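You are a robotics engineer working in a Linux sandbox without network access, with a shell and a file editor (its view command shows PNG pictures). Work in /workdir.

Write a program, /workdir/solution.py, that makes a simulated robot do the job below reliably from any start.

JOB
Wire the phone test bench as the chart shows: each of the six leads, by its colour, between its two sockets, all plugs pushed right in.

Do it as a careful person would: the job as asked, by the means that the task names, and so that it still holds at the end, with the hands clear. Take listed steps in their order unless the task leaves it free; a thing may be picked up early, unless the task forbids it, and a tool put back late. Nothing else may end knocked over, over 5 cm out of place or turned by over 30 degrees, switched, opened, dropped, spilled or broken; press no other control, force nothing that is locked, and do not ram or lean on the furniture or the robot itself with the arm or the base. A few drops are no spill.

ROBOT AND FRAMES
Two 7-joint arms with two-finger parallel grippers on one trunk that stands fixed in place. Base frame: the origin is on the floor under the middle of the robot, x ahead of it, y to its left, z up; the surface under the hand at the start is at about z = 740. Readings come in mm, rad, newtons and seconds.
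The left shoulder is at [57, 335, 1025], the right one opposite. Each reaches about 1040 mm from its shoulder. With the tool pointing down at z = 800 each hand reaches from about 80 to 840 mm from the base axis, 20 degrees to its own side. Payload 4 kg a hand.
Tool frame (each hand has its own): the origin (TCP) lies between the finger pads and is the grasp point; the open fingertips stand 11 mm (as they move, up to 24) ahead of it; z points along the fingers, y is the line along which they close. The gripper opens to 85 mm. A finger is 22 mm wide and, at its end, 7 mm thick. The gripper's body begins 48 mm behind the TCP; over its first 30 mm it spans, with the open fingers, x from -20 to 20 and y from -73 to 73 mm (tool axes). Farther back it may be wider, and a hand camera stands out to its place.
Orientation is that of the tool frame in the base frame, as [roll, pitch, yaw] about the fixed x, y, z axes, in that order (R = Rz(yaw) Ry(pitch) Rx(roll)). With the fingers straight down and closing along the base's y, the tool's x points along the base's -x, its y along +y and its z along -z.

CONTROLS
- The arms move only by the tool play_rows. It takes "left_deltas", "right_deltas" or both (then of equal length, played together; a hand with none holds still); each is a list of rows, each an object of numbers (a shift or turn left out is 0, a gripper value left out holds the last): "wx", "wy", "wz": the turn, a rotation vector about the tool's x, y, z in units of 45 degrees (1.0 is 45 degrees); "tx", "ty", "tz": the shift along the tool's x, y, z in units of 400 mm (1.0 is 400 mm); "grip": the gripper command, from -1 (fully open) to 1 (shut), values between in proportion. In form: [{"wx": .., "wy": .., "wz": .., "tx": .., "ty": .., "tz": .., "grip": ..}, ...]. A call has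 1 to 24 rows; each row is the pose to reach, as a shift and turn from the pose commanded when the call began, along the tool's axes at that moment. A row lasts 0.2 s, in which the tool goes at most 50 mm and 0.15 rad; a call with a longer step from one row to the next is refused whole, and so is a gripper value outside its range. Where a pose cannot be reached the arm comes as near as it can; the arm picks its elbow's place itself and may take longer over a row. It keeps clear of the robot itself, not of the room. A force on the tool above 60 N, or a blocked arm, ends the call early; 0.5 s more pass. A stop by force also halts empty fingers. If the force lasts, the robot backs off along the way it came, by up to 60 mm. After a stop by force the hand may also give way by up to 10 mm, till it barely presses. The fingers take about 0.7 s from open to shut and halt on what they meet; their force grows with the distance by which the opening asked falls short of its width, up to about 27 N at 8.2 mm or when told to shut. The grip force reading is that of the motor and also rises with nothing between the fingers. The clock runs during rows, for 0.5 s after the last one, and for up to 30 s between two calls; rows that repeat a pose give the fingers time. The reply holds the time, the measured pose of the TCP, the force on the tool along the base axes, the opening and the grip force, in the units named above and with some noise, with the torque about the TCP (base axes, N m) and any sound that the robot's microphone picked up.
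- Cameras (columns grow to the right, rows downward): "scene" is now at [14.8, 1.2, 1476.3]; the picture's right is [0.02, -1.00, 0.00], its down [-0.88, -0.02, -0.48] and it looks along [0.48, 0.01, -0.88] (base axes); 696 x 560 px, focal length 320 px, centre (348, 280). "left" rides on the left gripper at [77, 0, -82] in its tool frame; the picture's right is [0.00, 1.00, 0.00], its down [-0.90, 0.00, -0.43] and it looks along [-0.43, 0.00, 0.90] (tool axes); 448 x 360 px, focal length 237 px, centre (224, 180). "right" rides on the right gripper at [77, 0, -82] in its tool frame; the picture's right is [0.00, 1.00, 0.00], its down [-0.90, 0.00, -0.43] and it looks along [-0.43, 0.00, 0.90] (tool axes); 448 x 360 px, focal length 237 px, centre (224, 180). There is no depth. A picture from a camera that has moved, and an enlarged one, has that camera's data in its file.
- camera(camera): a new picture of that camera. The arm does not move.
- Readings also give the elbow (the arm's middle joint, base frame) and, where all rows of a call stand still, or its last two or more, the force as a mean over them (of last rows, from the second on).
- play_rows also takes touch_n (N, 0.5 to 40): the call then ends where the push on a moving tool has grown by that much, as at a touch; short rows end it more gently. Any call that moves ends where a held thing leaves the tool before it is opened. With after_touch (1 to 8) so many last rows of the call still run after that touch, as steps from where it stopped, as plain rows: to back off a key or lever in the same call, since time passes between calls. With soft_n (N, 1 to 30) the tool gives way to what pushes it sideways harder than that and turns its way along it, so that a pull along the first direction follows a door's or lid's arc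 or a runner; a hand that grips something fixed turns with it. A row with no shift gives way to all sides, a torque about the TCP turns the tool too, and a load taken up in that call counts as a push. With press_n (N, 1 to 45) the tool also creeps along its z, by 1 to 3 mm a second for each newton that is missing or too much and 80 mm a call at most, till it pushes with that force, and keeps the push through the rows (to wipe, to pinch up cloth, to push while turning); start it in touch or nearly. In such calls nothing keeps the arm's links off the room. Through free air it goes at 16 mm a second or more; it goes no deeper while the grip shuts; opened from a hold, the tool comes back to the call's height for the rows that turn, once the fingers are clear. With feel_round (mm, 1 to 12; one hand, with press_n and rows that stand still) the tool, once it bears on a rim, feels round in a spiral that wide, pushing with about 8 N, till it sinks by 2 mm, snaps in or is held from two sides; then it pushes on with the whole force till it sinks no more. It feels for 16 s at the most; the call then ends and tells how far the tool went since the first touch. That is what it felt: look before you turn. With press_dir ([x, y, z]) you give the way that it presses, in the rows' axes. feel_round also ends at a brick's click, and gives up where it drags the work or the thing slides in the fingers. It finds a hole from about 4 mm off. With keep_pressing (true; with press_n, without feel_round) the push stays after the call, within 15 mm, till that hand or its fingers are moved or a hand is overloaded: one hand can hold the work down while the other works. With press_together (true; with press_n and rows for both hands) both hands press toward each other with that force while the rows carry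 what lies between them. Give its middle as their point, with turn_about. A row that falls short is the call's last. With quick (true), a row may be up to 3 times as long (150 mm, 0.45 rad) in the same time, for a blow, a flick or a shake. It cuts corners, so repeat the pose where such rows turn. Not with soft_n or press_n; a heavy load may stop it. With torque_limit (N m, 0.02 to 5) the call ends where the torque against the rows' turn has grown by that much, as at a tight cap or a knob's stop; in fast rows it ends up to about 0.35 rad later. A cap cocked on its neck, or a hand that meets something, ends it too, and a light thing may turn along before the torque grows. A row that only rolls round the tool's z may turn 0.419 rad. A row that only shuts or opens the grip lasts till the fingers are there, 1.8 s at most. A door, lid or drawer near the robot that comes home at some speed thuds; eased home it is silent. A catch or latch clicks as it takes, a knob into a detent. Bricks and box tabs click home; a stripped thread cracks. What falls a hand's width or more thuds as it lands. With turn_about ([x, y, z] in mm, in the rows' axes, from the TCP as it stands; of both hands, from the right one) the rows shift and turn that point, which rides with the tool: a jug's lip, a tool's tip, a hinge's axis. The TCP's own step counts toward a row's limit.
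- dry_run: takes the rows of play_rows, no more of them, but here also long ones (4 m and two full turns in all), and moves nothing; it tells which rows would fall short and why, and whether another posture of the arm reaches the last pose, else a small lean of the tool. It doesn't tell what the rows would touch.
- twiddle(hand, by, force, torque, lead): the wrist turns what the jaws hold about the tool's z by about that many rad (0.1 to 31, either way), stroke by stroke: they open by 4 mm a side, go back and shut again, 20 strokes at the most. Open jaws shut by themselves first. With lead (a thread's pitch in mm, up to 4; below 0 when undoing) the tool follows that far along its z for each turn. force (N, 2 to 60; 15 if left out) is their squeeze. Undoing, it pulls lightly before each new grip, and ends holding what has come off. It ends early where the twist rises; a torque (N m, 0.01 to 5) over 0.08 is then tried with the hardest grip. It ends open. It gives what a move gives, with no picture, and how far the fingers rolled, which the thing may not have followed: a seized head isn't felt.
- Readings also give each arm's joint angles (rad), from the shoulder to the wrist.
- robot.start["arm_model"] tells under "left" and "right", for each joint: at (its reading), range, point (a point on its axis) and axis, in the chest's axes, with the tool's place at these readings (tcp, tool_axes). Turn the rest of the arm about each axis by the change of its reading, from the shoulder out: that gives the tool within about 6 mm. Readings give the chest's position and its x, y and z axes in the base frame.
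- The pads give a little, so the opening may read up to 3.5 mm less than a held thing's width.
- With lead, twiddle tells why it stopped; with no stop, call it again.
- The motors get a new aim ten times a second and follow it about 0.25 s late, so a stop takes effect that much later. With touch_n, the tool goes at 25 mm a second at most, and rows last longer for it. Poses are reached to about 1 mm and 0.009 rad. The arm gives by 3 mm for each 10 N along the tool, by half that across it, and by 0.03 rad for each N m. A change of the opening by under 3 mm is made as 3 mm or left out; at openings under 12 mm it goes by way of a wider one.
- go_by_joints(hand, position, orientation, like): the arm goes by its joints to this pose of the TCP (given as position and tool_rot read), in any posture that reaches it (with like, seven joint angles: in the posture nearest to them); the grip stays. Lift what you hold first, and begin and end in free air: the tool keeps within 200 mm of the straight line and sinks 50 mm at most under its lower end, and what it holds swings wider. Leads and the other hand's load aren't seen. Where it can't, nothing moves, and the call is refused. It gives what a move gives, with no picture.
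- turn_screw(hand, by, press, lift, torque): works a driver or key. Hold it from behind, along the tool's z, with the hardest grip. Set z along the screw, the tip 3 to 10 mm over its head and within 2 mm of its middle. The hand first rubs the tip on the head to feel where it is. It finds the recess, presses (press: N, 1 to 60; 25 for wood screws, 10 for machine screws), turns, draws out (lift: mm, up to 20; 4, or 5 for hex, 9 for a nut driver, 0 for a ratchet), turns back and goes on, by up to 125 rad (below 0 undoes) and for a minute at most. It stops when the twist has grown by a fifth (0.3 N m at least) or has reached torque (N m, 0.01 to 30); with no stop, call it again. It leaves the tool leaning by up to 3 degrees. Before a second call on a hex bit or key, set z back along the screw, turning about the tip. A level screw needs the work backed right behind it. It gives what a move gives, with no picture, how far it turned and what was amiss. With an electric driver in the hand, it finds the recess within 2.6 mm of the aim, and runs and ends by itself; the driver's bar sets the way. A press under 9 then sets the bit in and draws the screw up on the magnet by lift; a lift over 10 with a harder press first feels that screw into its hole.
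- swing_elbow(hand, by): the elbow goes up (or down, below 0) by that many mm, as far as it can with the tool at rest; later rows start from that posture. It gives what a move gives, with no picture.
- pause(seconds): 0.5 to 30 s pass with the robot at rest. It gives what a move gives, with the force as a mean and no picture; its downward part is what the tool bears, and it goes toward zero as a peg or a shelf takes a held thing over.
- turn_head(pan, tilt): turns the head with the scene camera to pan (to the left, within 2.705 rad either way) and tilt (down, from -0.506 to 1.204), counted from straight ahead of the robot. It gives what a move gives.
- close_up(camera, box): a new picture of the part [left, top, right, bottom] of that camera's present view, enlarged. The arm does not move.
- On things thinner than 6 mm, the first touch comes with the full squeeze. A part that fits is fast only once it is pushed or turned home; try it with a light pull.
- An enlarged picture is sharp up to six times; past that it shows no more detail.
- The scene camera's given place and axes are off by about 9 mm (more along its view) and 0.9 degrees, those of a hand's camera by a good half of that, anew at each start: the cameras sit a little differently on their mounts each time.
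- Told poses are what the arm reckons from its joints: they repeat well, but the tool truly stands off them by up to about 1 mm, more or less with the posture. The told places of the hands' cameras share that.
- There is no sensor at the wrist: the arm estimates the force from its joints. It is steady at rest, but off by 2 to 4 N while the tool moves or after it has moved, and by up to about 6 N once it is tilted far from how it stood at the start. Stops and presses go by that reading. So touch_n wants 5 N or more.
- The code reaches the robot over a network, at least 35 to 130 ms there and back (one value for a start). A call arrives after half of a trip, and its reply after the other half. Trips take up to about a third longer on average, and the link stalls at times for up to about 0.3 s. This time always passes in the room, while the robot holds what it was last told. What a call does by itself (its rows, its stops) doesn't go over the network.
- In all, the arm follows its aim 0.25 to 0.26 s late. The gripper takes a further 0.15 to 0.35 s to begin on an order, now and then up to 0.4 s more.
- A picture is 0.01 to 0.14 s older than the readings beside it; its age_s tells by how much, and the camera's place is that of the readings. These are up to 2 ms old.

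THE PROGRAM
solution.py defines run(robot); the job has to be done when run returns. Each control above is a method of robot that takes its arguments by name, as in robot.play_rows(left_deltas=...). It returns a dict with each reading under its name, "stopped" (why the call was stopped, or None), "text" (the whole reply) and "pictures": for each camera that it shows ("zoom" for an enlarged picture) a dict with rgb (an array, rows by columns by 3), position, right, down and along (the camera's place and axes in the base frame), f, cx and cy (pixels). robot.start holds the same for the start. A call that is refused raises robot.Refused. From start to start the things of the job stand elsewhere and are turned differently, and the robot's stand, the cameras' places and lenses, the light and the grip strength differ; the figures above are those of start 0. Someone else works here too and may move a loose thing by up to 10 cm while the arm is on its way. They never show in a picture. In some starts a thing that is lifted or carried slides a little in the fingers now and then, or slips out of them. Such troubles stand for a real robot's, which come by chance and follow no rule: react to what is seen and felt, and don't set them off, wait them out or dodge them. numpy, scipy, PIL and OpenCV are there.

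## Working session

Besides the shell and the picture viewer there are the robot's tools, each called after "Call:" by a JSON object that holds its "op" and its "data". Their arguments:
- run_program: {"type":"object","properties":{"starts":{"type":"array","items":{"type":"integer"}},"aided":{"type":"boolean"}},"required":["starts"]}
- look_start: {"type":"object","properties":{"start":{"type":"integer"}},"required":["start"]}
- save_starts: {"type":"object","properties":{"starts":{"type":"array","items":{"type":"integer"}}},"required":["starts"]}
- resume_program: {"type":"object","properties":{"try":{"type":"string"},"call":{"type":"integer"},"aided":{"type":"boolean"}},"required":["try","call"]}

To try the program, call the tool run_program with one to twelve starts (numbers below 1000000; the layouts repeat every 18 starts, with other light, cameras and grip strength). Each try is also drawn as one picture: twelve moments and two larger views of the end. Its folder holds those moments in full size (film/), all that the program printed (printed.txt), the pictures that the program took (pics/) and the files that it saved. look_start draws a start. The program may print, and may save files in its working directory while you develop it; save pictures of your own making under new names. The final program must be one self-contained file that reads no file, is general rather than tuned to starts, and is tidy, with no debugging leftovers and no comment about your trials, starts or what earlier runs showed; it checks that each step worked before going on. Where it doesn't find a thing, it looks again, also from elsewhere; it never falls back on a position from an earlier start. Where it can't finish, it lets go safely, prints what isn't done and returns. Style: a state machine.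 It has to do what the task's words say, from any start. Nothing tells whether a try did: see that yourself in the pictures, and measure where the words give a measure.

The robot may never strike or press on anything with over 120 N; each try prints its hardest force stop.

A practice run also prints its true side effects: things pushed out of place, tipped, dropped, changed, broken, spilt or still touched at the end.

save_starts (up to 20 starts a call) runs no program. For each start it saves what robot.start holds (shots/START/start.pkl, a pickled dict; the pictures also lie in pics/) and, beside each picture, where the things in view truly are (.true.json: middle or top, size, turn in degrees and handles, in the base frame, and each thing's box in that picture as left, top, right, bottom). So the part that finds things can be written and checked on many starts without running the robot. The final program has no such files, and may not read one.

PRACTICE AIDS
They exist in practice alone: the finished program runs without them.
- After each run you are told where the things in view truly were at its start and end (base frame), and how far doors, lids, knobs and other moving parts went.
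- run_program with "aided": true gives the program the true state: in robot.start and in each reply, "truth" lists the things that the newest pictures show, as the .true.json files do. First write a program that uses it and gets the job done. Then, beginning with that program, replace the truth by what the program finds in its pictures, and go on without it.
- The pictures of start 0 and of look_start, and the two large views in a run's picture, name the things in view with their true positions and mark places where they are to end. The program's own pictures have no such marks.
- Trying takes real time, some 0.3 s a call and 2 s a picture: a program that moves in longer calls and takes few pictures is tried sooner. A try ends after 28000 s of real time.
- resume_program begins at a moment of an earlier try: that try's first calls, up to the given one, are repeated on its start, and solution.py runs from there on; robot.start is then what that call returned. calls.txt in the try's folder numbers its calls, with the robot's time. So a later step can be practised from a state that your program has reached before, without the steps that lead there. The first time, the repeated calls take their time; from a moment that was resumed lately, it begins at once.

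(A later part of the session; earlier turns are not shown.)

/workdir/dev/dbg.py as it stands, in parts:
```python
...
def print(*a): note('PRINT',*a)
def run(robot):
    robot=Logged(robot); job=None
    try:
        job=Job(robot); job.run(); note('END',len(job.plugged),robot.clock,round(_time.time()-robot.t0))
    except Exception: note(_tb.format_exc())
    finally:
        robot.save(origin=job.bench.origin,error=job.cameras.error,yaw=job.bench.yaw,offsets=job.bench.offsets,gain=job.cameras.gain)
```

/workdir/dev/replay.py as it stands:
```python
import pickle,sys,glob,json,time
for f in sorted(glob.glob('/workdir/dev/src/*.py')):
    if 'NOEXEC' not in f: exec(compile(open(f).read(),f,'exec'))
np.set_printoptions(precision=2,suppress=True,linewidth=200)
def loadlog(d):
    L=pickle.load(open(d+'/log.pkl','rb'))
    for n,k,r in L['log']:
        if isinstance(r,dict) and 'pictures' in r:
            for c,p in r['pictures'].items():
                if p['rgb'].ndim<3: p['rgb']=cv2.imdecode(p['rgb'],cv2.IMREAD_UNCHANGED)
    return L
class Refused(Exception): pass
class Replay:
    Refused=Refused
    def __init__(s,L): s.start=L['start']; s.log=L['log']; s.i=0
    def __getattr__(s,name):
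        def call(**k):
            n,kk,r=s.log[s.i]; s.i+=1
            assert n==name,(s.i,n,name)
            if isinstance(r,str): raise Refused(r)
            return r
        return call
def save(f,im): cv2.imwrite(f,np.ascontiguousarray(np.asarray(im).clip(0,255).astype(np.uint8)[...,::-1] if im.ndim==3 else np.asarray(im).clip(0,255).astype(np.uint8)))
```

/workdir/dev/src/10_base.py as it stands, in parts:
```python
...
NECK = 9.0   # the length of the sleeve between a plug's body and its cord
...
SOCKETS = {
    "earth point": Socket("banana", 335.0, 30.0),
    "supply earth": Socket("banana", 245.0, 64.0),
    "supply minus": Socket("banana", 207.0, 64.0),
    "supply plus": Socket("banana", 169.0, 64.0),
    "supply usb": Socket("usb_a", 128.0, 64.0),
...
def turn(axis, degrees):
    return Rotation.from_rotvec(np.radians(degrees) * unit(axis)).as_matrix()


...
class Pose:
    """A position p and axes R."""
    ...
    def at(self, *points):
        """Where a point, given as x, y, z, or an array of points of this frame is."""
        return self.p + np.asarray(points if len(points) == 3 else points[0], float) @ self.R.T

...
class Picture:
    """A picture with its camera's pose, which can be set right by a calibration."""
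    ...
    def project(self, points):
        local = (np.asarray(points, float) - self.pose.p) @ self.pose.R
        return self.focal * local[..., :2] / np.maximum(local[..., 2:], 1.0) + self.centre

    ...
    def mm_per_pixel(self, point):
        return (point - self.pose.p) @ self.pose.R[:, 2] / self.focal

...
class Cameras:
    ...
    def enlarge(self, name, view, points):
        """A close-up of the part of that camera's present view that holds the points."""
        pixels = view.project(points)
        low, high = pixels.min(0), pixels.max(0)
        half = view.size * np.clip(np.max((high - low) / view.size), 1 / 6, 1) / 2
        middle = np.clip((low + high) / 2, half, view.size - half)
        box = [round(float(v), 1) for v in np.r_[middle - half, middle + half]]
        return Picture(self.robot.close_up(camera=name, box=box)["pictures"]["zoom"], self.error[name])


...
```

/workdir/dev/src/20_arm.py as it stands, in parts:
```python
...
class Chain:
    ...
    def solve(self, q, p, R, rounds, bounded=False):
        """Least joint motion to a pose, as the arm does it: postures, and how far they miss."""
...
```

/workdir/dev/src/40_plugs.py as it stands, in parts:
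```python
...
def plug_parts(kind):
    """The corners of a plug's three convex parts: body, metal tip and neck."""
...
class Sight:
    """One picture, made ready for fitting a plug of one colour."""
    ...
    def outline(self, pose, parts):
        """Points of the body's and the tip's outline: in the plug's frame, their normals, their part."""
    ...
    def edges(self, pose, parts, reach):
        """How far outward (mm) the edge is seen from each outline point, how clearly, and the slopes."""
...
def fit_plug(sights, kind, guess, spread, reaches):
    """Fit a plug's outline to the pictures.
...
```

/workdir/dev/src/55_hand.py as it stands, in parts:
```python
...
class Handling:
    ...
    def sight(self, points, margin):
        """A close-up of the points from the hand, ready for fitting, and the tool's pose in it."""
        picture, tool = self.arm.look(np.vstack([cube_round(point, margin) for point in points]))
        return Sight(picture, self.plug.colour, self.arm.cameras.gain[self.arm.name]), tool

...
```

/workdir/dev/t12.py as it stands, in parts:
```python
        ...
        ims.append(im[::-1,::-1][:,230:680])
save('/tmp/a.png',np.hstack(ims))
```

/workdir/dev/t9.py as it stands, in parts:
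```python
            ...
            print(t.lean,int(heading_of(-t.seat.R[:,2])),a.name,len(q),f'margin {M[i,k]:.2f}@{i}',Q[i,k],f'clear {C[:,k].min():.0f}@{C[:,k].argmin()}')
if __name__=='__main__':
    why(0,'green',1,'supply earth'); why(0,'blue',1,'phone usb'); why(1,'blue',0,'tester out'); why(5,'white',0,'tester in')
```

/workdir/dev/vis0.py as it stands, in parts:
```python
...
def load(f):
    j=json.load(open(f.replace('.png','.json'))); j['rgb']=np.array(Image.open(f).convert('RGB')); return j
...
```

View /workdir/runs/011_start7/film.png

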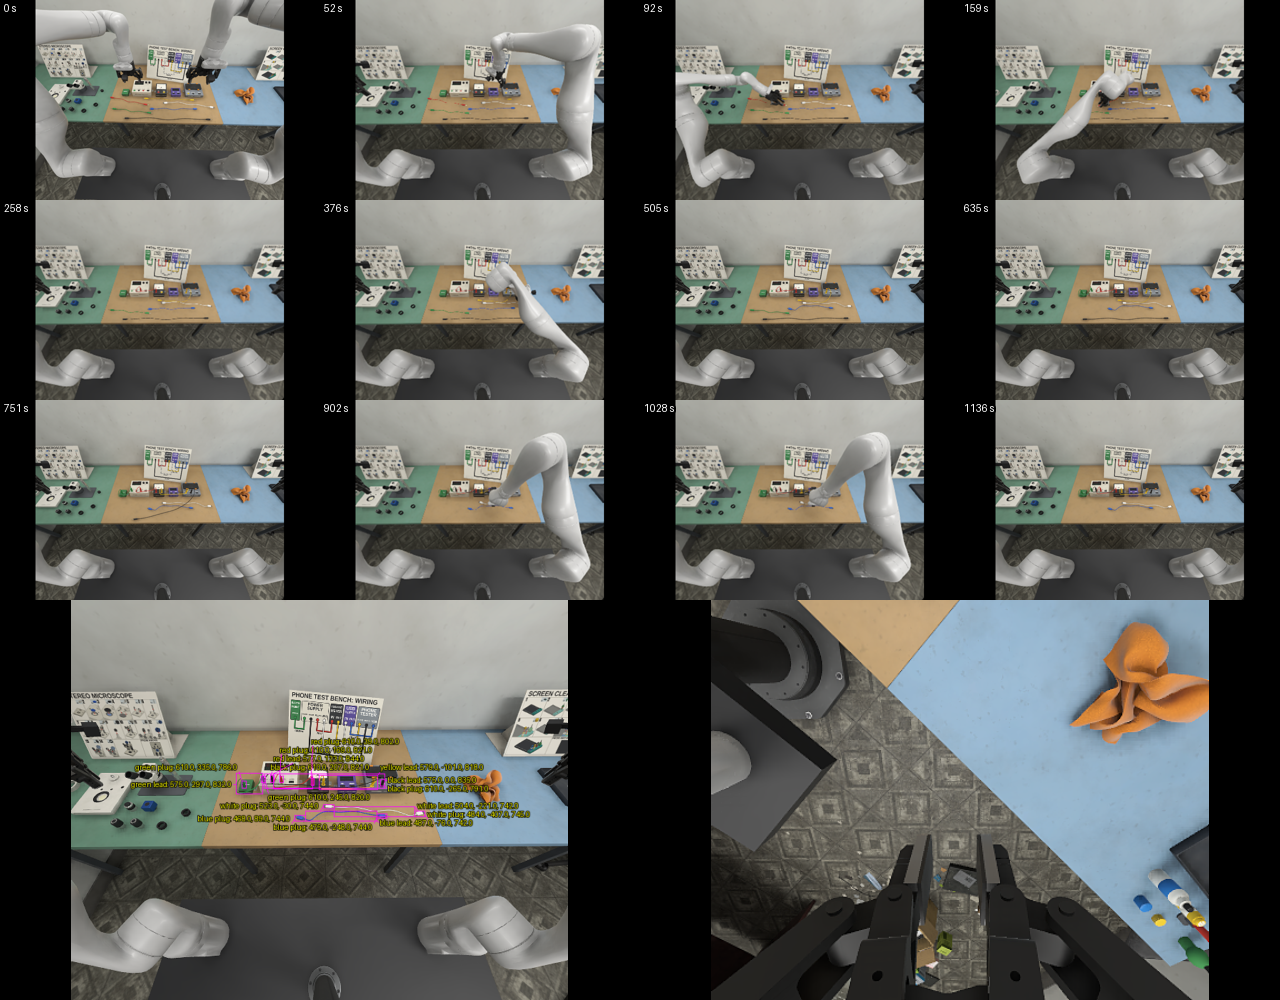

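```bash
cd /workdir/runs; grep -A22 "== white tester in" 011_start7/notes.txt | head -n 24 | cut -c1-130; grep -A16 -E "== (white|blue)" 011_start16/notes.txt | cut -c1-130 | head -n 75; cd ../dev; cat > t13.py <<'E'
exec(open('replay.py').read())
L=loadlog(sys.argv[1]); a,b=int(sys.argv[2]),int(sys.argv[3])
prev=None
for i,(n,k,r) in enumerate(L['log']):
    if a<=i<=b and n=='play_rows':
        h='left' if 'left_deltas' in k else 'right'
        row=k[h+'_deltas'][-1]; R=Rotation.from_euler('xyz',r[h+'_tool_rot']).as_matrix()
        print(i,len(k[h+'_deltas']),R@np.array([row['tx'],row['ty'],row['tz']])*400,np.array(r[h+'_position']),np.degrees(r[h+'_tool_rot']),np.array(r[h+'_wrist_force']),np.array(r[h+'_wrist_torque']),r['clock'])
E
python3 t13.py ../runs/011_start7 60 73
```

```text
== white tester in right 45 1.5 [-120.31 -416.64    4.5 ] -100 floor 0.8 call 155 257.6
  fine [ 487.82 -418.78  744.01] [-0.19 -0.98 -0.03] 0.69 moved [-2.09 -1.85  0.08]
  grip 45 1.5 16.4 [-0.52 -0.13 -0.  ] 0.78 None [ 3.5  -0.   35.26]
  hold [-0.67  0.13 -0.01  0.   -0.    0.16] 0.44 16.4 [-1.1  1.  -1.5]
  hold [-0.01 -0.2  -0.01 -0.01 -0.   -0.11] 0.18 16.4 [-1.8 -0.1  0.1]
  hold [-0.03 -0.   -0.02  0.01 -0.01 -0.06] 0.25 16.4 [-1.4  0.3  1.5]
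  socket [ 0.39 -0.17  0.  ] 0.79
  poke 0 0.0 3.0 [ 1.06 -0.18 -0.22] [-4.   1.9  6. ]
  poke 0 0.0 5.0 [ 1.81 -0.53 -0.29] [-4.6  1.8  7.8]
  poke 1.4 0.0 3.0 [ 1.36 -0.06  0.88] [-3.6  0.4  5.7]
  poke 1.4 0.0 5.0 [ 2.01 -0.48  1.11] [-4.8 -1.2  8.1]
  poke -1.4 0.0 3.0 [-0.29 -0.6  -1.69] [-6.2  0.4  4.3]
  poke 2.8 0.0 3.0 [ 1.46 -0.38  2.18] [-3.9  0.5  4.4]
  poke 2.8 0.0 5.0 [ 2.11 -0.18  2.31] [-6.   0.3  6.2]
  poke -2.8 0.0 3.0 [-0.19 -0.17 -2.89] [-6.  -0.5  5. ]
  poke 0.7 0.9 3.0 [0.76 0.22 0.98] [-4.  -0.2  3. ]
  poke 0.7 -0.9 3.0 [ 1.06 -0.99  1.08] [-5.   0.4  4.7]
  poke 0.7 -0.9 5.0 [ 2.01 -0.79  1.11] [-5.4  0.7  6.5]
  poke -0.7 0.9 3.0 [ 1.65 -0.08  0.12] [-6.2  1.4  6.2]
  poke -0.7 0.9 5.0 [ 1.96 -0.13  0.08] [-5.3  0.7  7.2]
  poke -0.7 -0.9 3.0 [ 0.46 -1.42 -0.62] [-5.2 -0.1  2.9]
  poke 2.1 0.9 3.0 [-0.19  0.59  2.21] [-4.1 -0.8  6.7]
  poke 2.1 -0.9 3.0 [ 0.01 -1.18  2.11] [-5.   1.5  4.9]
--
== white supply usb left 37 2.3 [-167.15    5.83    4.5 ] 85 floor 0.8 call 223 355.5
  fine [392.   -43.09 743.69] [ 0.03  1.   -0.01] 0.78 moved [-0.88  1.79 -0.22]
  grip 30 2.6 16.6 [ 0.06  0.61 -0.  ] 0.81 None [ 8.13  0.   34.3 ]
  hold [ 0.17 -0.3   0.   -0.    0.01 -0.07] 0.32 16.6 [-1.5 -0.1 -0.1]
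  hold [-0.03  0.32 -0.01  0.03 -0.01  0.1 ] 0.21 16.6 [-0.8 -1.1  2. ]
  hold [ 0.04 -0.01 -0.01  0.04 -0.01  0.1 ] 0.21 16.6 [-1.3  0.5  5.1]
  socket [-0.12  1.14  0.  ] 0.28
  poke 0 0.0 3.0 [1.26 0.27 0.31] [-1.1 -0.4  7.5]
  poke 0 0.0 5.0 [1.29 0.41 0.31] [-2.4  0.3 10.2]
  poke 1.4 0.0 3.0 [1.26 0.31 1.51] [-0.6  0.8  6.2]
  poke 1.4 0.0 5.0 [1.39 0.26 1.51] [-1.7  1.7  9.2]
  poke -1.4 0.0 3.0 [ 1.04  0.53 -1.33] [-1.4  1.9  6.9]
  poke -1.4 0.0 5.0 [ 1.14  0.63 -1.36] [-2.7  2.6 10.2]
  poke 2.8 0.0 3.0 [1.86 0.51 2.81] [-0.4  1.1  6.5]
  poke 2.8 0.0 5.0 [1.99 0.34 2.81] [-1.6  1.7 10.4]
  poke -2.8 0.0 3.0 [ 1.14  0.43 -2.63] [-2.4  0.7  6.7]
  poke -2.8 0.0 5.0 [ 1.24  0.47 -2.66] [-3.7  0.9  9.8]
--
== white tester in right 45 1.7 [-180.79  -58.99    4.5 ] -115 floor 0.8 call 300 468.4
  fine [ 377.65 -109.9   743.92] [-0.45 -0.89  0.  ] 0.62 moved [-1.59 -0.2   0.01]
PRINT the plug has moved
TROUBLE the plug has moved 308
plugs {'white': [[-181.0, -59.0, 4.0, -115, 0.96]]}
== white tester in right 45 1.7 [-180.79  -58.99    4.5 ] -115 floor 0.8 call 315 504.3
  fine [ 377.62 -110.    743.61] [-0.45 -0.89  0.01] 0.62 moved [-1.62 -0.3  -0.3 ]
PRINT the plug has moved
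TROUBLE the plug has moved 323
plugs {'white': [[-181.0, -59.0, 4.0, -115, 0.96]]}
== blue tester out right 45 1.6 [-129.56  -49.69    4.5 ] 105 floor 0.8 call 330 540.2
  fine [ 430.96 -100.8   744.28] [-0.25  0.97  0.03] 0.62 moved [ 0.49 -0.4   0.37]
  grip 61 2.4 16.6 [0.03 0.51 0.  ] 0.46 None [-4.15 -0.   35.49]
  hold [ 1.09  0.42  0.01  0.01 -0.    0.05] 0.41 16.6 [-1.   1.6  1.5]
  hold [ 0.85  0.82 -0.02 -0.09  0.   -0.28] 0.43 16.6 [-1.6  1.2  0.2]
  hold [-0.73  0.04 -0.02 -0.02 -0.02 -0.25] 0.39 16.6 [-0.6  2.2  1.7]
  socket [-0.25  0.01  0.  ] 0.95
  poke 0 0.0 3.0 [ 1.42  0.14 -0.4 ] [-2.   2.1  4.3]
  poke 0 0.0 5.0 [ 2.52 -0.11 -0.7 ] [-3.5  1.7  6.2]
  push 10 6.48 [-6.48 -0.   -0.  ] [-3.5  1.6  6.3]
  push 14 6.48 [-6.38  0.04 -0.5 ] [-5.1  1.4  7.8]
  push 18 6.38 [-6.1  -0.23 -0.53] [-4.8  1.1  8.9]
  push 22 6.1 [-5.88 -0.08 -1.75] [-6.1  0.6 12.5]
  seated [ 1.54  0.04  0.   -0.02 -0.01 -0.34] 0.28
  seated [ 1.21 -0.21  0.   -0.   -0.01  0.08] 0.13
  seated [-0.6  -0.22 -0.    0.    0.01 -0.01] 0.15
plugs {'white': [[-181.0, -59.0, 4.0, -115, 0.96]], 'blue': [[-95.0, -292.0, 4.0, -85, 0.84]]}
== blue phone usb right 53 2.4 [ -95.   -291.64    4.5 ] -85 floor 0.8 call 367 597.8
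  fine [ 464.3  -344.1   742.62] [ 0.02 -1.   -0.01] 0.59 moved [-0.73 -1.75 -1.29]
  grip 53 2.5 13.3 [-0.38  0.47  0.  ] 0.46 None [-1.34 -0.   36.89]
  hold [-0.24  0.37 -0.   -0.02 -0.01 -0.  ] 0.48 13.3 [ 2.  -0.9 -2.1]
  hold [ 0.05  0.66 -0.01 -0.02  0.   -0.1 ] 0.29 13.3 [ 0.7  2.3 -0.4]
  hold [ 0.3   0.11 -0.01 -0.02 -0.01 -0.15] 0.47 13.3 [-0.2  1.2  0.4]
  socket [-0.7  -0.18 -0.  ] 0.93
  poke 0 0.0 3.0 [ 1.38 -0.29 -1.03] [2.2 1.5 3.2]
  poke 0 0.0 5.0 [ 2.68 -0.45 -1.04] [-0.2  1.3  6.4]
  push 10 4.32 [-4.27 -0.03 -0.04] [-1.3  1.1  6.5]
  push 14 4.27 [-4.18  0.02 -0.04] [-2.   1.2  7.9]
  push 18 4.18 [-3.8   0.2  -0.77] [-3.5  1.1 10.2]
  push 22 3.8 [-3.17  0.2  -0.56] [-2.7  1.3 10.6]
  push 22 3.17 [-2.87  0.3  -0.86] [-4.1  1.3 11.7]
  seated [ 0.89  0.43 -0.   -0.03 -0.01 -0.37] 0.38
  seated [ 0.54  1.21  0.   -0.04 -0.   -0.07] 0.21
  seated [ 0.3   1.23  0.   -0.06 -0.   -0.17] 0.16
--
== white tester in right 45 1.7 [-180.79  -58.99    4.5 ] -115 floor 0.8 call 507 815.6
  fine [ 377.45 -110.62  742.96] [-0.46 -0.89  0.01] 0.61 moved [-1.79 -0.91 -0.94]
  grip 45 1.7 15.8 [-0.06  0.2  -0.  ] 0.91 None [ 3.66  0.   35.11]
  hold [-0.34  0.32 -0.01  0.02 -0.01  0.07] 0.5 15.8 [ 0.7 -2.5 -1.4]
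  hold [-0.01  0.13 -0.01  0.1  -0.    0.19] 0.26 16.6 [ 1.4  2.9 -0.5]
  hold [ 0.01 -0.02 -0.    0.09 -0.    0.15] 0.27 16.6 [1.5 2.8 1.1]
  socket [-0.32 -0.18  0.  ] 0.86
  poke 0 0.0 3.0 [ 1.86  0.31 -1.2 ] [3.2 2.1 3.9]
  poke 0 0.0 5.0 [ 2.81 -0.05 -1.12] [1.  2.  6.3]
  push 10 6.19 [-5.89 -0.11 -0.1 ] [-1.   1.6  7.1]
  push 14 5.89 [-5.39 -0.01 -0.4 ] [-1.7  0.9  9. ]
  push 14 5.39 [-5.39 -0.01 -0.4 ] [-1.7  1.   9.1]
61 2 [-0.01  0.73 -3.8 ] [590.   39.  831.7] [ 179.97   44.92 -180.02] [ 1.5 -0.6 -1. ] [-0.32  0.27 -0.05] 112.6
62 6 [ 0.01  0.   -5.5 ] [589.9  38.8 826.6] [-180.02   45.09  180.02] [ 3.1 -1.3  1.5] [-0.26  0.32  0.01] 114.3
63 4 [ 0.45 -0.02 -2.  ] [590.4  39.1 825.3] [-180.02   45.09  180.02] [ 3.4 -0.9  1.9] [-0.19  0.3   0.06] 115.7
64 5 [ 0.52  0.3  -7.  ] [590.5  39.  819.4] [-180.02   45.09  179.91] [2.3 0.8 3.4] [-0.27  0.35 -0.11] 117.3
65 1 [ 0.75 -0.    0.11] [590.6  39.  819.2] [179.91  45.03 179.91] [0.6 1.  4. ] [-0.25  0.4  -0.11] 118.1
66 1 [ 0.3   0.   -1.12] [590.6  39.  819. ] [179.91  45.03 179.91] [-0.1  1.4  5.5] [-0.24  0.41 -0.11] 118.8
67 1 [ 0.3  0.  -1.1] [590.5  39.  818.9] [179.91  45.09 179.91] [-0.8  1.6  6.9] [-0.22  0.42 -0.09] 119.6
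68 1 [ 0.3   0.   -0.98] [590.5  38.9 818.5] [179.91  45.21 179.91] [-1.4  2.   8.3] [-0.21  0.41 -0.1 ] 120.3
69 2 [-1.65  0.    4.59] [590.6  39.  818.6] [179.97  44.98 179.91] [2.9 0.2 0.5] [-0.28  0.37 -0.13] 121.3
71 1 [0. 0. 0.] [590.5  39.  818.4] [-179.97   44.86  179.91] [ 1.6 -0.3 -0.5] [-0.28  0.45 -0.12] 122.6
73 9 [-48.65  -0.38  41.78] [541.3  38.5 860.7] [-179.97   44.98  179.85] [ 0.7 -0.8 -0.7] [-0.19  0.32 -0.13] 125.0
```

```bash
cd /workdir/dev; cat > pv.py <<'E'
# python3 pv.py run idx idx ... : montage of the pictures at/after those log indices
exec(open('replay.py').read())
def pics(run,ids,cols=4,out='/tmp/a.png'):
    L=pickle.load(open(glob.glob('/workdir/runs/'+run)[0]+'/log.pkl','rb'))['log']; ims=[]
    for i in ids:
        n=1
        if isinstance(i,tuple): i,n=i
        while n:
            if isinstance(L[i][2],dict) and L[i][0] in('close_up','camera'):
                c,p=list(L[i][2]['pictures'].items())[0]; im=cv2.imdecode(p['rgb'],cv2.IMREAD_UNCHANGED)
                if im.shape[1]==448: im=im[::-1,::-1]
                im=cv2.resize(im,(448,360),interpolation=cv2.INTER_AREA).copy(); cv2.putText(im,f'{run[-2:]}:{i}',(3,14),0,0.5,(255,0,255)); ims.append(im); n-=1
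            i+=1
    return ims
def sheet(ims,cols=4,out='/tmp/a.png'):
    while len(ims)%cols: ims.append(ims[0]*0)
    save(out,np.vstack([np.hstack(ims[i:i+cols]) for i in range(0,len(ims),cols)]))
if __name__=='__main__':
    ims=[]
    for a in sys.argv[1:]:
        if 'start' in a: run=a
        else: ims+=pics(run,[tuple(map(int,a.split('+'))) if '+' in a else int(a)])
    sheet(ims)
E
python3 pv.py 011_start7 155+6 011_start16 300+3 223+6 011_start7 590+1
```

```text
(no output)
```

View /tmp/a.png

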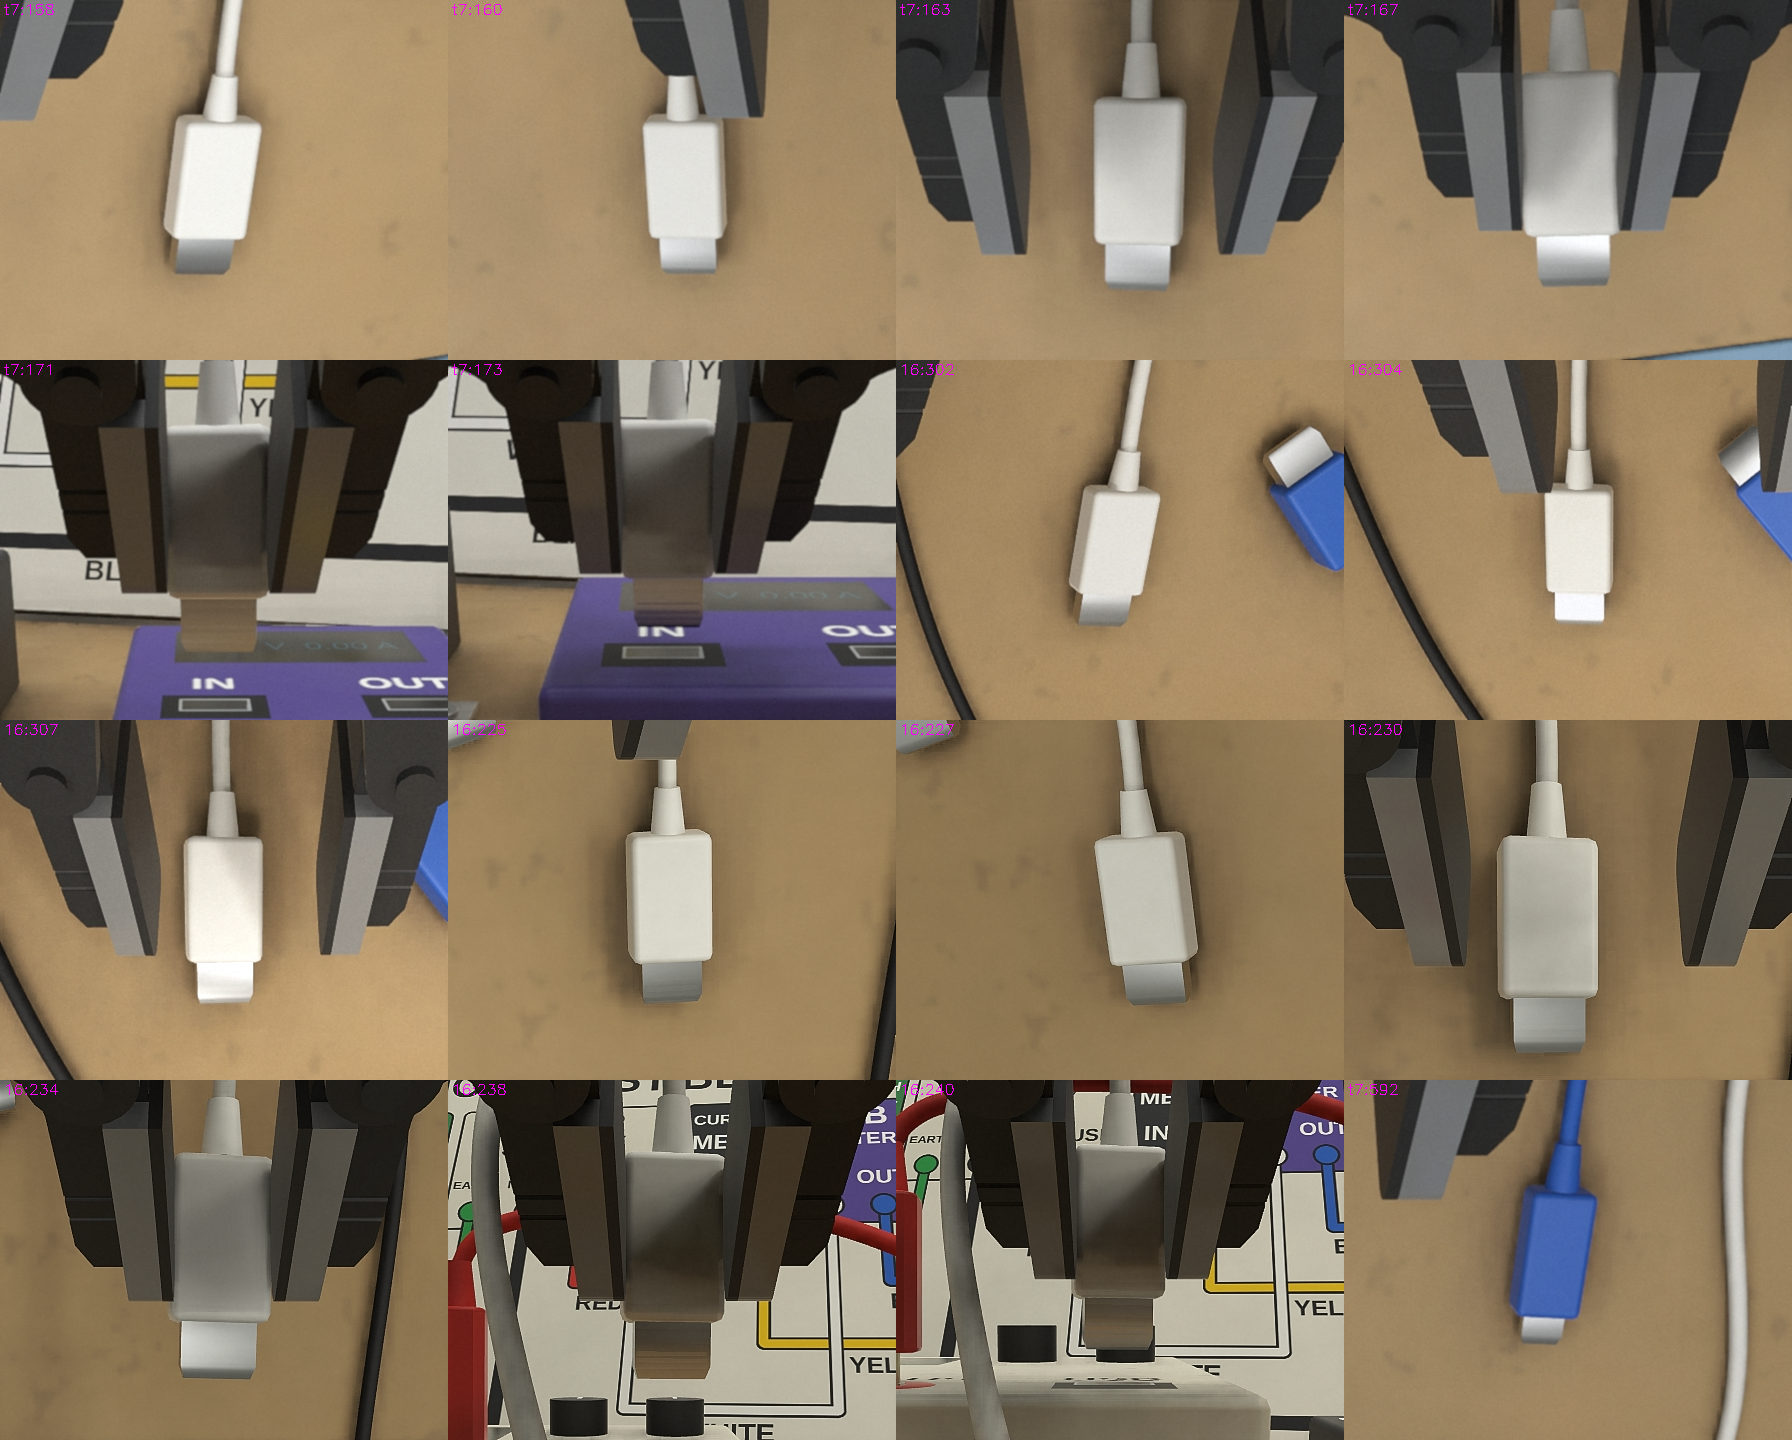

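```bash
cd /workdir/runs; python3 - <<'E'
import re
for r in ('011_start7','011_start16'):
    out=''
    for l in open(r+'/notes.txt'):
        if l.startswith('=='): usb=l.split()[1] in('white','blue'); out+=('\n'+l[:40]+'\n' if usb else '')
        elif l.startswith('  poke') and usb:
            v=re.findall(r'-?\d+\.?\d*',l); 
            out+=f' ({float(v[5]):.1f},{float(v[4]):.1f}):{float(v[3]):.1f}' if v[2]=='3.0' else f'/{float(v[3]):.1f}'
    print(r,out)
E
grep -E "^  socket" 011_start*/notes.txt | cut -d: -f2 | tr '\n' ' '; grep -E "^(TROUBLE|END)" 011_start16/notes.txt; grep -B3 -E "fingers stand|has moved" 011_start7/notes.txt | grep fine
```

```text
011_start7 
== white tester in right 45 1.5 [-120.31
 (-0.2,-0.2):1.1/1.8 (0.9,-0.1):1.4/2.0 (-1.7,-0.6):-0.3 (2.2,-0.4):1.5/2.1 (-2.9,-0.2):-0.2 (1.0,0.2):0.8 (1.1,-1.0):1.1/2.0 (0.1,-0.1):1.6/2.0 (-0.6,-1.4):0.5 (2.2,0.6):-0.2 (2.1,-1.2):0.0 (-1.4,0.5):0.9 (-1.5,-0.7):1.5/1.7 (3.7,-0.4):-0.3 (-3.9,-0.2):-0.2
== blue tester out right 45 1.3 [-145.11
 (0.1,-0.5):1.6/2.0 (1.1,-0.2):1.2/2.2 (-1.4,0.3):0.6 (2.5,0.2):1.5/2.4 (-3.4,-0.3):0.3 (0.5,0.4):0.5 (0.4,-0.6):0.5 (-0.9,0.5):0.1 (-0.5,-0.8):0.4 (2.5,0.4):1.4/2.1 (1.9,-1.0):1.2/2.2 (-2.5,0.7):0.3 (-3.1,-1.3):0.3 (3.7,-0.6):1.7/2.3 (-4.8,-0.3):0.6
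== white tester in right 45 1.5 [-121.06
 (0.0,-0.1):1.4/2.0 (1.6,-0.6):1.3/1.7 (-1.3,0.2):0.1 (3.0,-0.2):1.4/1.9 (-2.8,0.2):-0.1 (0.8,0.6):0.3 (0.8,-0.7):0.3 (-0.6,0.8):0.8 (-0.6,-0.8):0.2 (1.9,0.8):-0.4 (2.1,-0.9):-0.5 (-1.4,0.5):1.1/1.5 (-2.4,-0.8):0.0 (4.5,-0.5):-0.5 (-4.0,0.3):-0.2
== blue phone usb right 45 1.5 [-137.23 

== white tester in right 45 1.5 [-121.81
 (-0.5,-0.1):1.1/1.7 (1.1,-0.5):1.0/1.9 (-1.6,0.1):-0.0 (2.2,0.0):1.2/2.1 (-3.1,0.0):-0.3 (0.8,0.4):0.5 (1.1,-0.8):1.0/1.5 (-0.6,0.3):0.4 (-0.5,-1.0):0.4 (1.7,0.5):-0.6 (2.1,-0.7):-0.4 (-2.2,0.9):0.1 (-2.2,-0.8):0.8 (3.9,-0.2):-0.4 (-4.2,-0.3):-0.4
== blue phone usb right 45 1.5 [-137.23 

011_start16 
== white supply usb left 37 2.3 [-167.15
 (0.3,0.3):1.3/1.3 (1.5,0.3):1.3/1.4 (-1.3,0.5):1.0/1.1 (2.8,0.5):1.9/2.0 (-2.6,0.4):1.1/1.2 (0.8,1.4):1.0 (0.4,-0.9):1.4/1.3 (-1.0,0.9):1.2/1.2 (-0.2,-0.8):1.1/1.2 (2.2,0.9):1.2/1.3 (2.2,-0.7):1.9/2.9
== white tester in right 45 1.7 [-180.79

== white tester in right 45 1.7 [-180.79

== blue tester out right 45 1.6 [-129.56
 (-0.4,0.1):1.4/2.5
== blue phone usb right 53 2.4 [ -95.   
 (-1.0,-0.3):1.4/2.7
== white tester in right 45 1.7 [-180.79
 (-1.2,0.3):1.9/2.8
  socket [ 0.74 -0.35  0.  ] 0.93   socket [ 0.92  0.09 -0.  ] 0.91   socket [ 0.08 -0.2  -0.  ] 0.94   socket [-0.45  0.15  0.  ] 0.94   socket [-0.12  1.14  0.  ] 0.28   socket [-0.25  0.01  0.  ] 0.95   socket [-0.7  -0.18 -0.  ] 0.93   socket [ 1.01 -0.55 -0.  ] 0.96   socket [ 0.91  0.28 -0.  ] 0.69   socket [-0.32 -0.18  0.  ] 0.86   socket [ 0.52 -1.1   0.  ] 0.92   socket [0. 0. 0.] 0.95   socket [ 0.69 -0.76 -0.  ] 0.9   socket [ 0.37 -0.57 -0.  ] 0.93   socket [ 0.55 -0.7  -0.  ] 0.2   socket [ 0.39 -0.17  0.  ] 0.79   socket [ 0.33 -0.78  0.  ] 0.84   socket [ 1.07 -0.74  0.  ] 0.93   socket [ 0.73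 -0.43 -0.  ] 0.65   socket [-0.2  -0.63 -0.  ] 0.78   socket [ 0.53 -0.78 -0.  ] 0.96   socket [ 0.82 -0.54 -0.  ] 0.94   socket [-0.07 -0.41 -0.  ] 0.82   socket [0.19 0.02 0.  ] 0.8 TROUBLE the plug has moved 308
TROUBLE the plug has moved 323
TROUBLE the right arm was stopped: stopped (right hand): the arm was blocked; the commanded pose is now the measured one 542
END 12 1022.4 1899
  fine [ 472.06 -261.83  746.77] [-0.14 -0.99 -0.02] 0.6 moved [-0.94  0.94  2.84]
  fine [ 471.61 -261.59  747.13] [-0.15 -0.99 -0.01] 0.58 moved [-1.39  1.17  3.19]
```

```bash
cd /workdir/dev; grep -B4 -A3 "was stopped" ../runs/011_start16/notes.txt | cut -c1-150 | head; python3 - <<'E'
exec(open('replay.py').read())
L=loadlog('../runs/011_start16')
for i in range(536,548):
    n,k,r=L['log'][i]
    if isinstance(r,str): print(i,n,r[:200]); continue
    if 'right_position' in r: print(i,n,np.array(r['right_position']),np.array(r['right_joint angles']),r['right_wrist_force'],r['right_elbow'],r['stopped'],r['clock'], np.array(k.get('like',[])))
print(L['origin'])
E
python3 pv.py 011_start16 535+4
```

```text
  seated [ 0.02 -0.38 -0.    0.06 -0.    0.33] 0.3
  seated [ 0.1   0.49 -0.   -0.02 -0.01 -0.14] 0.2
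  seated [-0.19  1.08 -0.   -0.08  0.   -0.13] 0.27
PRINT    stopped 542 go_by_joints stopped (right hand): the arm was blocked; the commanded pose is now the measured one
PRINT the right arm was stopped: stopped (right hand): the arm was blocked; the commanded pose is now the measured one
TROUBLE the right arm was stopped: stopped (right hand): the arm was blocked; the commanded pose is now the measured one 542
plugs {}
== black phone minus left 45 1.7 [-221.8  -387.29    5.5 ] -90 floor 0.8 call 549 882.6
  fine [ 339.96 -437.    744.98] [-0.01 -1.   -0.  ] 0.59 moved [1.72 1.   0.08]
537 play_rows [ 538.9 -143.9  802.2] [ 0.37  0.79 -0.34  2.28  2.32  0.87  0.33] [0.7, 2.2, 1.7] [339.0, -228.0, 1323.1] None 870.1 []
539 play_rows [ 490.5 -144.8  846.2] [ 0.43  0.63 -0.38  2.4   2.18  0.86  0.35] [1.8, 2.5, -0.4] [286.8, -233.1, 1365.9] None 872.6 []
541 go_by_joints [ 567.2 -306.6  893.5] [ 0.07  0.56 -0.45  2.13  1.64  0.83  0.61] [0.5, 2.1, 0.1] [278.9, -322.1, 1383.9] stopped (right hand): the arm was blocked; the commanded pose is now the measured one 875.5 [-1.1   0.3  -0.6   1.4   0.17  1.5   1.3 ]
542 play_rows [ 567.4 -305.1  893.4] [ 0.06  0.55 -0.45  2.13  1.64  0.82  0.61] [0.0, 3.6, -1.5] [279.0, -323.0, 1384.0] None 876.3 []
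543 play_rows [ 567.4 -305.7  953. ] [ 0.02  0.41 -0.48  2.06  1.41  0.81  0.89] [-0.7, 1.2, -0.7] [227.0, -333.1, 1410.8] None 878.2 []
544 go_by_joints [ 384.6 -587.1 1095.6] [-1.05  0.29 -0.53  1.4   0.15  1.5   1.32] [0.1, 1.2, -0.9] [112.9, -436.1, 1429.1] None 882.6 [-1.1   0.3  -0.6   1.4   0.17  1.5   1.3 ]
[560.03 -50.71 739.41]
```

View /tmp/a.png

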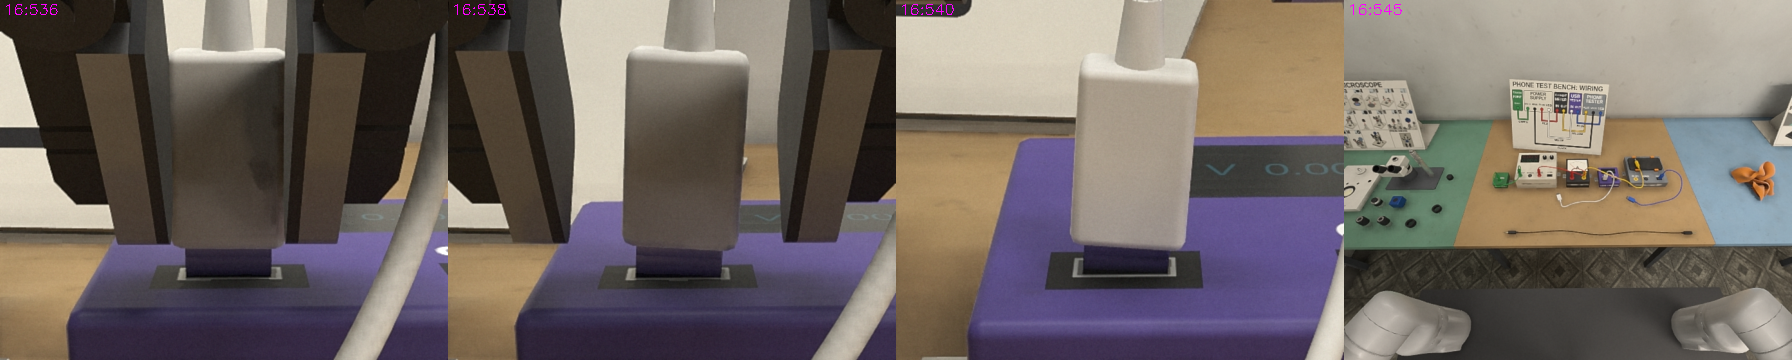

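```bash
cd /workdir/dev; cat > t14.py <<'E'
exec(open('replay.py').read())
def draw(sight,pose,kind,k=1,col=(0,255,0),im=None):
    if im is None: im=cv2.resize(sight.picture.rgb,None,fx=k,fy=k,interpolation=cv2.INTER_CUBIC).copy()
    for px in sight.picture.project(pose.at(sight.outline(pose,plug_parts(kind))[0])): cv2.circle(im,(int(px[0]*k),int(px[1]*k)),1,col,-1)
    return im
if __name__=='__main__':
    L=loadlog('../runs/011_start7'); O=L['origin']
    P=[Picture(L['log'][i][2]['pictures']['zoom'],L['error']['right']) for i in (592,594)]
    S=[Sight(p,'blue',L['gain']['right']) for p in P]
    rough=Pose(O+(-137.23,-262.47,4.5),turn(Z,-95)); ims=[]
    for roll in (0,50,-50,90):
        pose,sc=fit_plug(S,'usb_c',Pose(rough.p,rough.R@turn(X,roll)),(8,8,8,15,15,15),(7,5,3.5,2.5,1.5,1))
        p2,s2=fit_plug(S,'usb_c',pose,(3,3,3,8,8,8),(1.2,.8,.6,.6))
        print(roll,pose.p,pose.R[2],sc,s2,p2.p,p2.R[2])
        if roll in(0,90): ims+=[draw(s,p2,'usb_c',2)[::-1,::-1][150:620,260:640] for s in S]
    save('/tmp/a.png',np.hstack(ims))
E
python3 t14.py
```

```text
0 [ 471.62 -263.8   743.07] [0.03 0.09 1.  ] 0.6222491744307026 0.5632300945234825 [ 471.59 -263.78  743.12] [0.04 0.09 0.99]
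50 [ 471.2  -263.39  745.  ] [0.05 0.83 0.55] 0.6219065399681347 0.5465127449394459 [ 471.2  -263.37  745.01] [0.04 0.83 0.55]
-50 [ 471.79 -264.24  742.61] [-0.01 -0.58  0.81] 0.6464232696832639 0.6240769316822741 [ 471.81 -264.21  742.62] [-0.01 -0.58  0.82]
90 [ 472.06 -261.83  746.66] [-0.02  1.   -0.09] 0.6392748165971427 0.6009485751849218 [ 472.06 -261.81  746.78] [-0.02  1.   -0.09]
```

View /tmp/a.png

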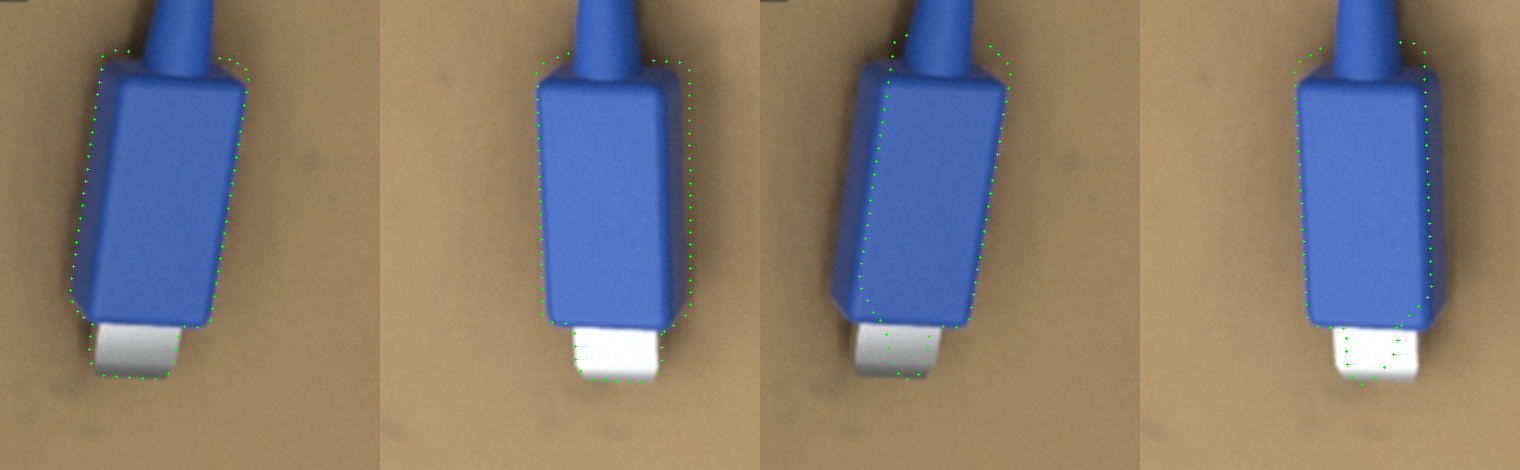

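```bash
cd /workdir/dev; cat > ep.py <<'E'
exec(open('t14.py').read().split("if __name__")[0])
import re
def episodes(run):
    d=glob.glob('/workdir/runs/'+run)[0]; L=loadlog(d); lines=open(d+'/notes.txt').read().split('\n'); E=[]
    for j,l in enumerate(lines):
        if l.startswith('=='):
            w=l.split(); so=w[2]+' '+w[3]; m=re.search(r'\[(.*)\] (-?\d+) floor (\S+) call (\d+)',l)
            e=dict(run=run,colour=w[1],socket=so,kind=SOCKETS[so].kind,arm=w[4],call=int(m[4]),L=L,rough=Pose(L['origin']+np.array(m[1].split(),float),turn(Z,int(m[2]))))
            e['idx']=[]
            for i in range(e['call'],len(L['log'])):
                n,k,r=L['log'][i]
                if n=='camera': break
                if n=='close_up': e['idx'].append(i)
            e['pics']=[Picture(L['log'][i][2]['pictures']['zoom'],L['error'][e['arm']]) for i in e['idx']]
            e['gain']=L['gain'][e['arm']]; E.append(e)
    return E
E
cat > t15.py <<'E'
exec(open('ep.py').read())
from scipy.optimize import minimize
E=episodes('011_start7')+episodes('011_start16')
P={}
def plug_parts(kind):
    L,W,H,b,e,pin,pw,ph,tp=P[kind]
    def ring(x, width, height, bevel):
        w, h = width / 2, height / 2
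        return [(x, sy * y, sz * z) for y, z in ((w, h - bevel), (w - bevel, h)) for sy in (-1, 1) for sz in (-1, 1)]
    body=[p for x,l in ((0,e),(-e,0),(e-L,0),(-L,e)) for p in ring(x,W-2*l,H-2*l,b)]
    if kind=='banana': tip=[p for x, d in ((0, pw), (pin - 3, pw), (pin, tp)) for p in ring(x, d, d, 0.29 * d)]
    else: tip=[p for x, less in ((0, 0), (pin - 1.5, 0), (pin, tp)) for p in ring(x, pw - less, ph - less, 0.2)]
    return np.array(body), np.array(tip), np.array(ring(-L, 7, 7, 2) + ring(-L - NECK, 5, 5, 1.5))
P.update(banana=[28,11,11,1.8,.4,16,3.9,3.9,1.6],usb_a=[26,16,9,.6,.6,9,12,4.5,1.4],usb_c=[26,13,9,.6,.6,7,8.4,2.6,1.4])
for kind in P:
    Es=[e for e in E if e['kind']==kind][:12]
    for e in Es:
        e['S']=[Sight(p,e['colour'],e['gain']) for p in e['pics'][:3]]
        e['pose']=fit_plug(e['S'][:2],kind,e['rough'],(8,8,8,5,15,15),(7,5,3.5,2.5,1.5,1))[0]
    for it in range(3):
        J=[];F=[];W=[]; sc=[]
        for n,e in enumerate(Es):
            e['pose'],s=fit_plug(e['S'][:2],kind,e['pose'],(3,3,3,2,8,8),(1.2,.8,.6)); sc.append(s)
            for S in e['S'][:2]:
                parts=plug_parts(kind); f,c,sl,part=S.edges(e['pose'],parts,0.9); pts,nor,_=S.outline(e['pose'],parts)
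                def support(parts):
                    px=[S.picture.project(e['pose'].at(q)) for q in parts[:2]]
                    return np.array([ (px[k]@nn).max() for k,nn in zip(part,nor)])*S.picture.mm_per_pixel(e['pose'].p)
                s0=support(parts); cols=[]
                for k in range(9):
                    P[kind][k]+=.05; cols.append((support(plug_parts(kind))-s0)/.05); P[kind][k]-=.05
                row=np.zeros((len(f),6*len(Es))); row[:,6*n:6*n+6]=sl
                J.append(np.c_[np.array(cols).T,row]); F.append(f); W.append(c)
        J,F,W=np.vstack(J),np.concatenate(F),np.concatenate(W); x=np.zeros(J.shape[1])
        pri=np.r_[np.full(9,1/.4**2),np.tile([.1,.1,.1,3e3,10,10],len(Es))]
        for _ in range(6):
            w=W/(1+((F-J@x)/.25)**2)**2/.3**2/4; x=np.linalg.solve(J.T*w@J+np.diag(pri),J.T@(w*F))
        P[kind]=list(np.array(P[kind])+x[:9]); print(kind,np.array(P[kind]),np.mean(sc).round(2),np.mean([e['pose'].p[2]-e['L']['origin'][2] for e in Es]).round(2))
E
python3 t15.py
```

```text
banana [27.88 10.94 10.95  1.85  0.57 16.12  3.72  3.9   1.82] 0.8 4.97
banana [27.87 10.91 10.95  1.83  0.58 16.15  3.67  3.9   2.01] 0.86 4.97
banana [27.86 10.89 10.95  1.81  0.58 16.12  3.66  3.9   2.12] 0.86 4.97
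usb_a [25.84 16.01  8.74  1.16  0.82  8.84 12.19  4.58  1.34] 0.65 3.6
usb_a [25.92 16.02  8.78  1.2   0.81  8.75 12.18  4.62  1.27] 0.89 4.09
usb_a [25.96 15.99  8.82  1.2   0.82  8.69 12.17  4.64  1.17] 0.9 4.08
usb_c [25.76 12.93  8.97  0.62  0.78  6.83  8.54  2.61  1.44] 0.62 3.1
usb_c [25.71 12.89  8.96  0.65  0.86  6.74  8.63  2.63  1.46] 0.71 3.21
usb_c [25.71 12.86  8.95  0.67  0.87  6.7   8.7   2.65  1.47] 0.72 3.34
```

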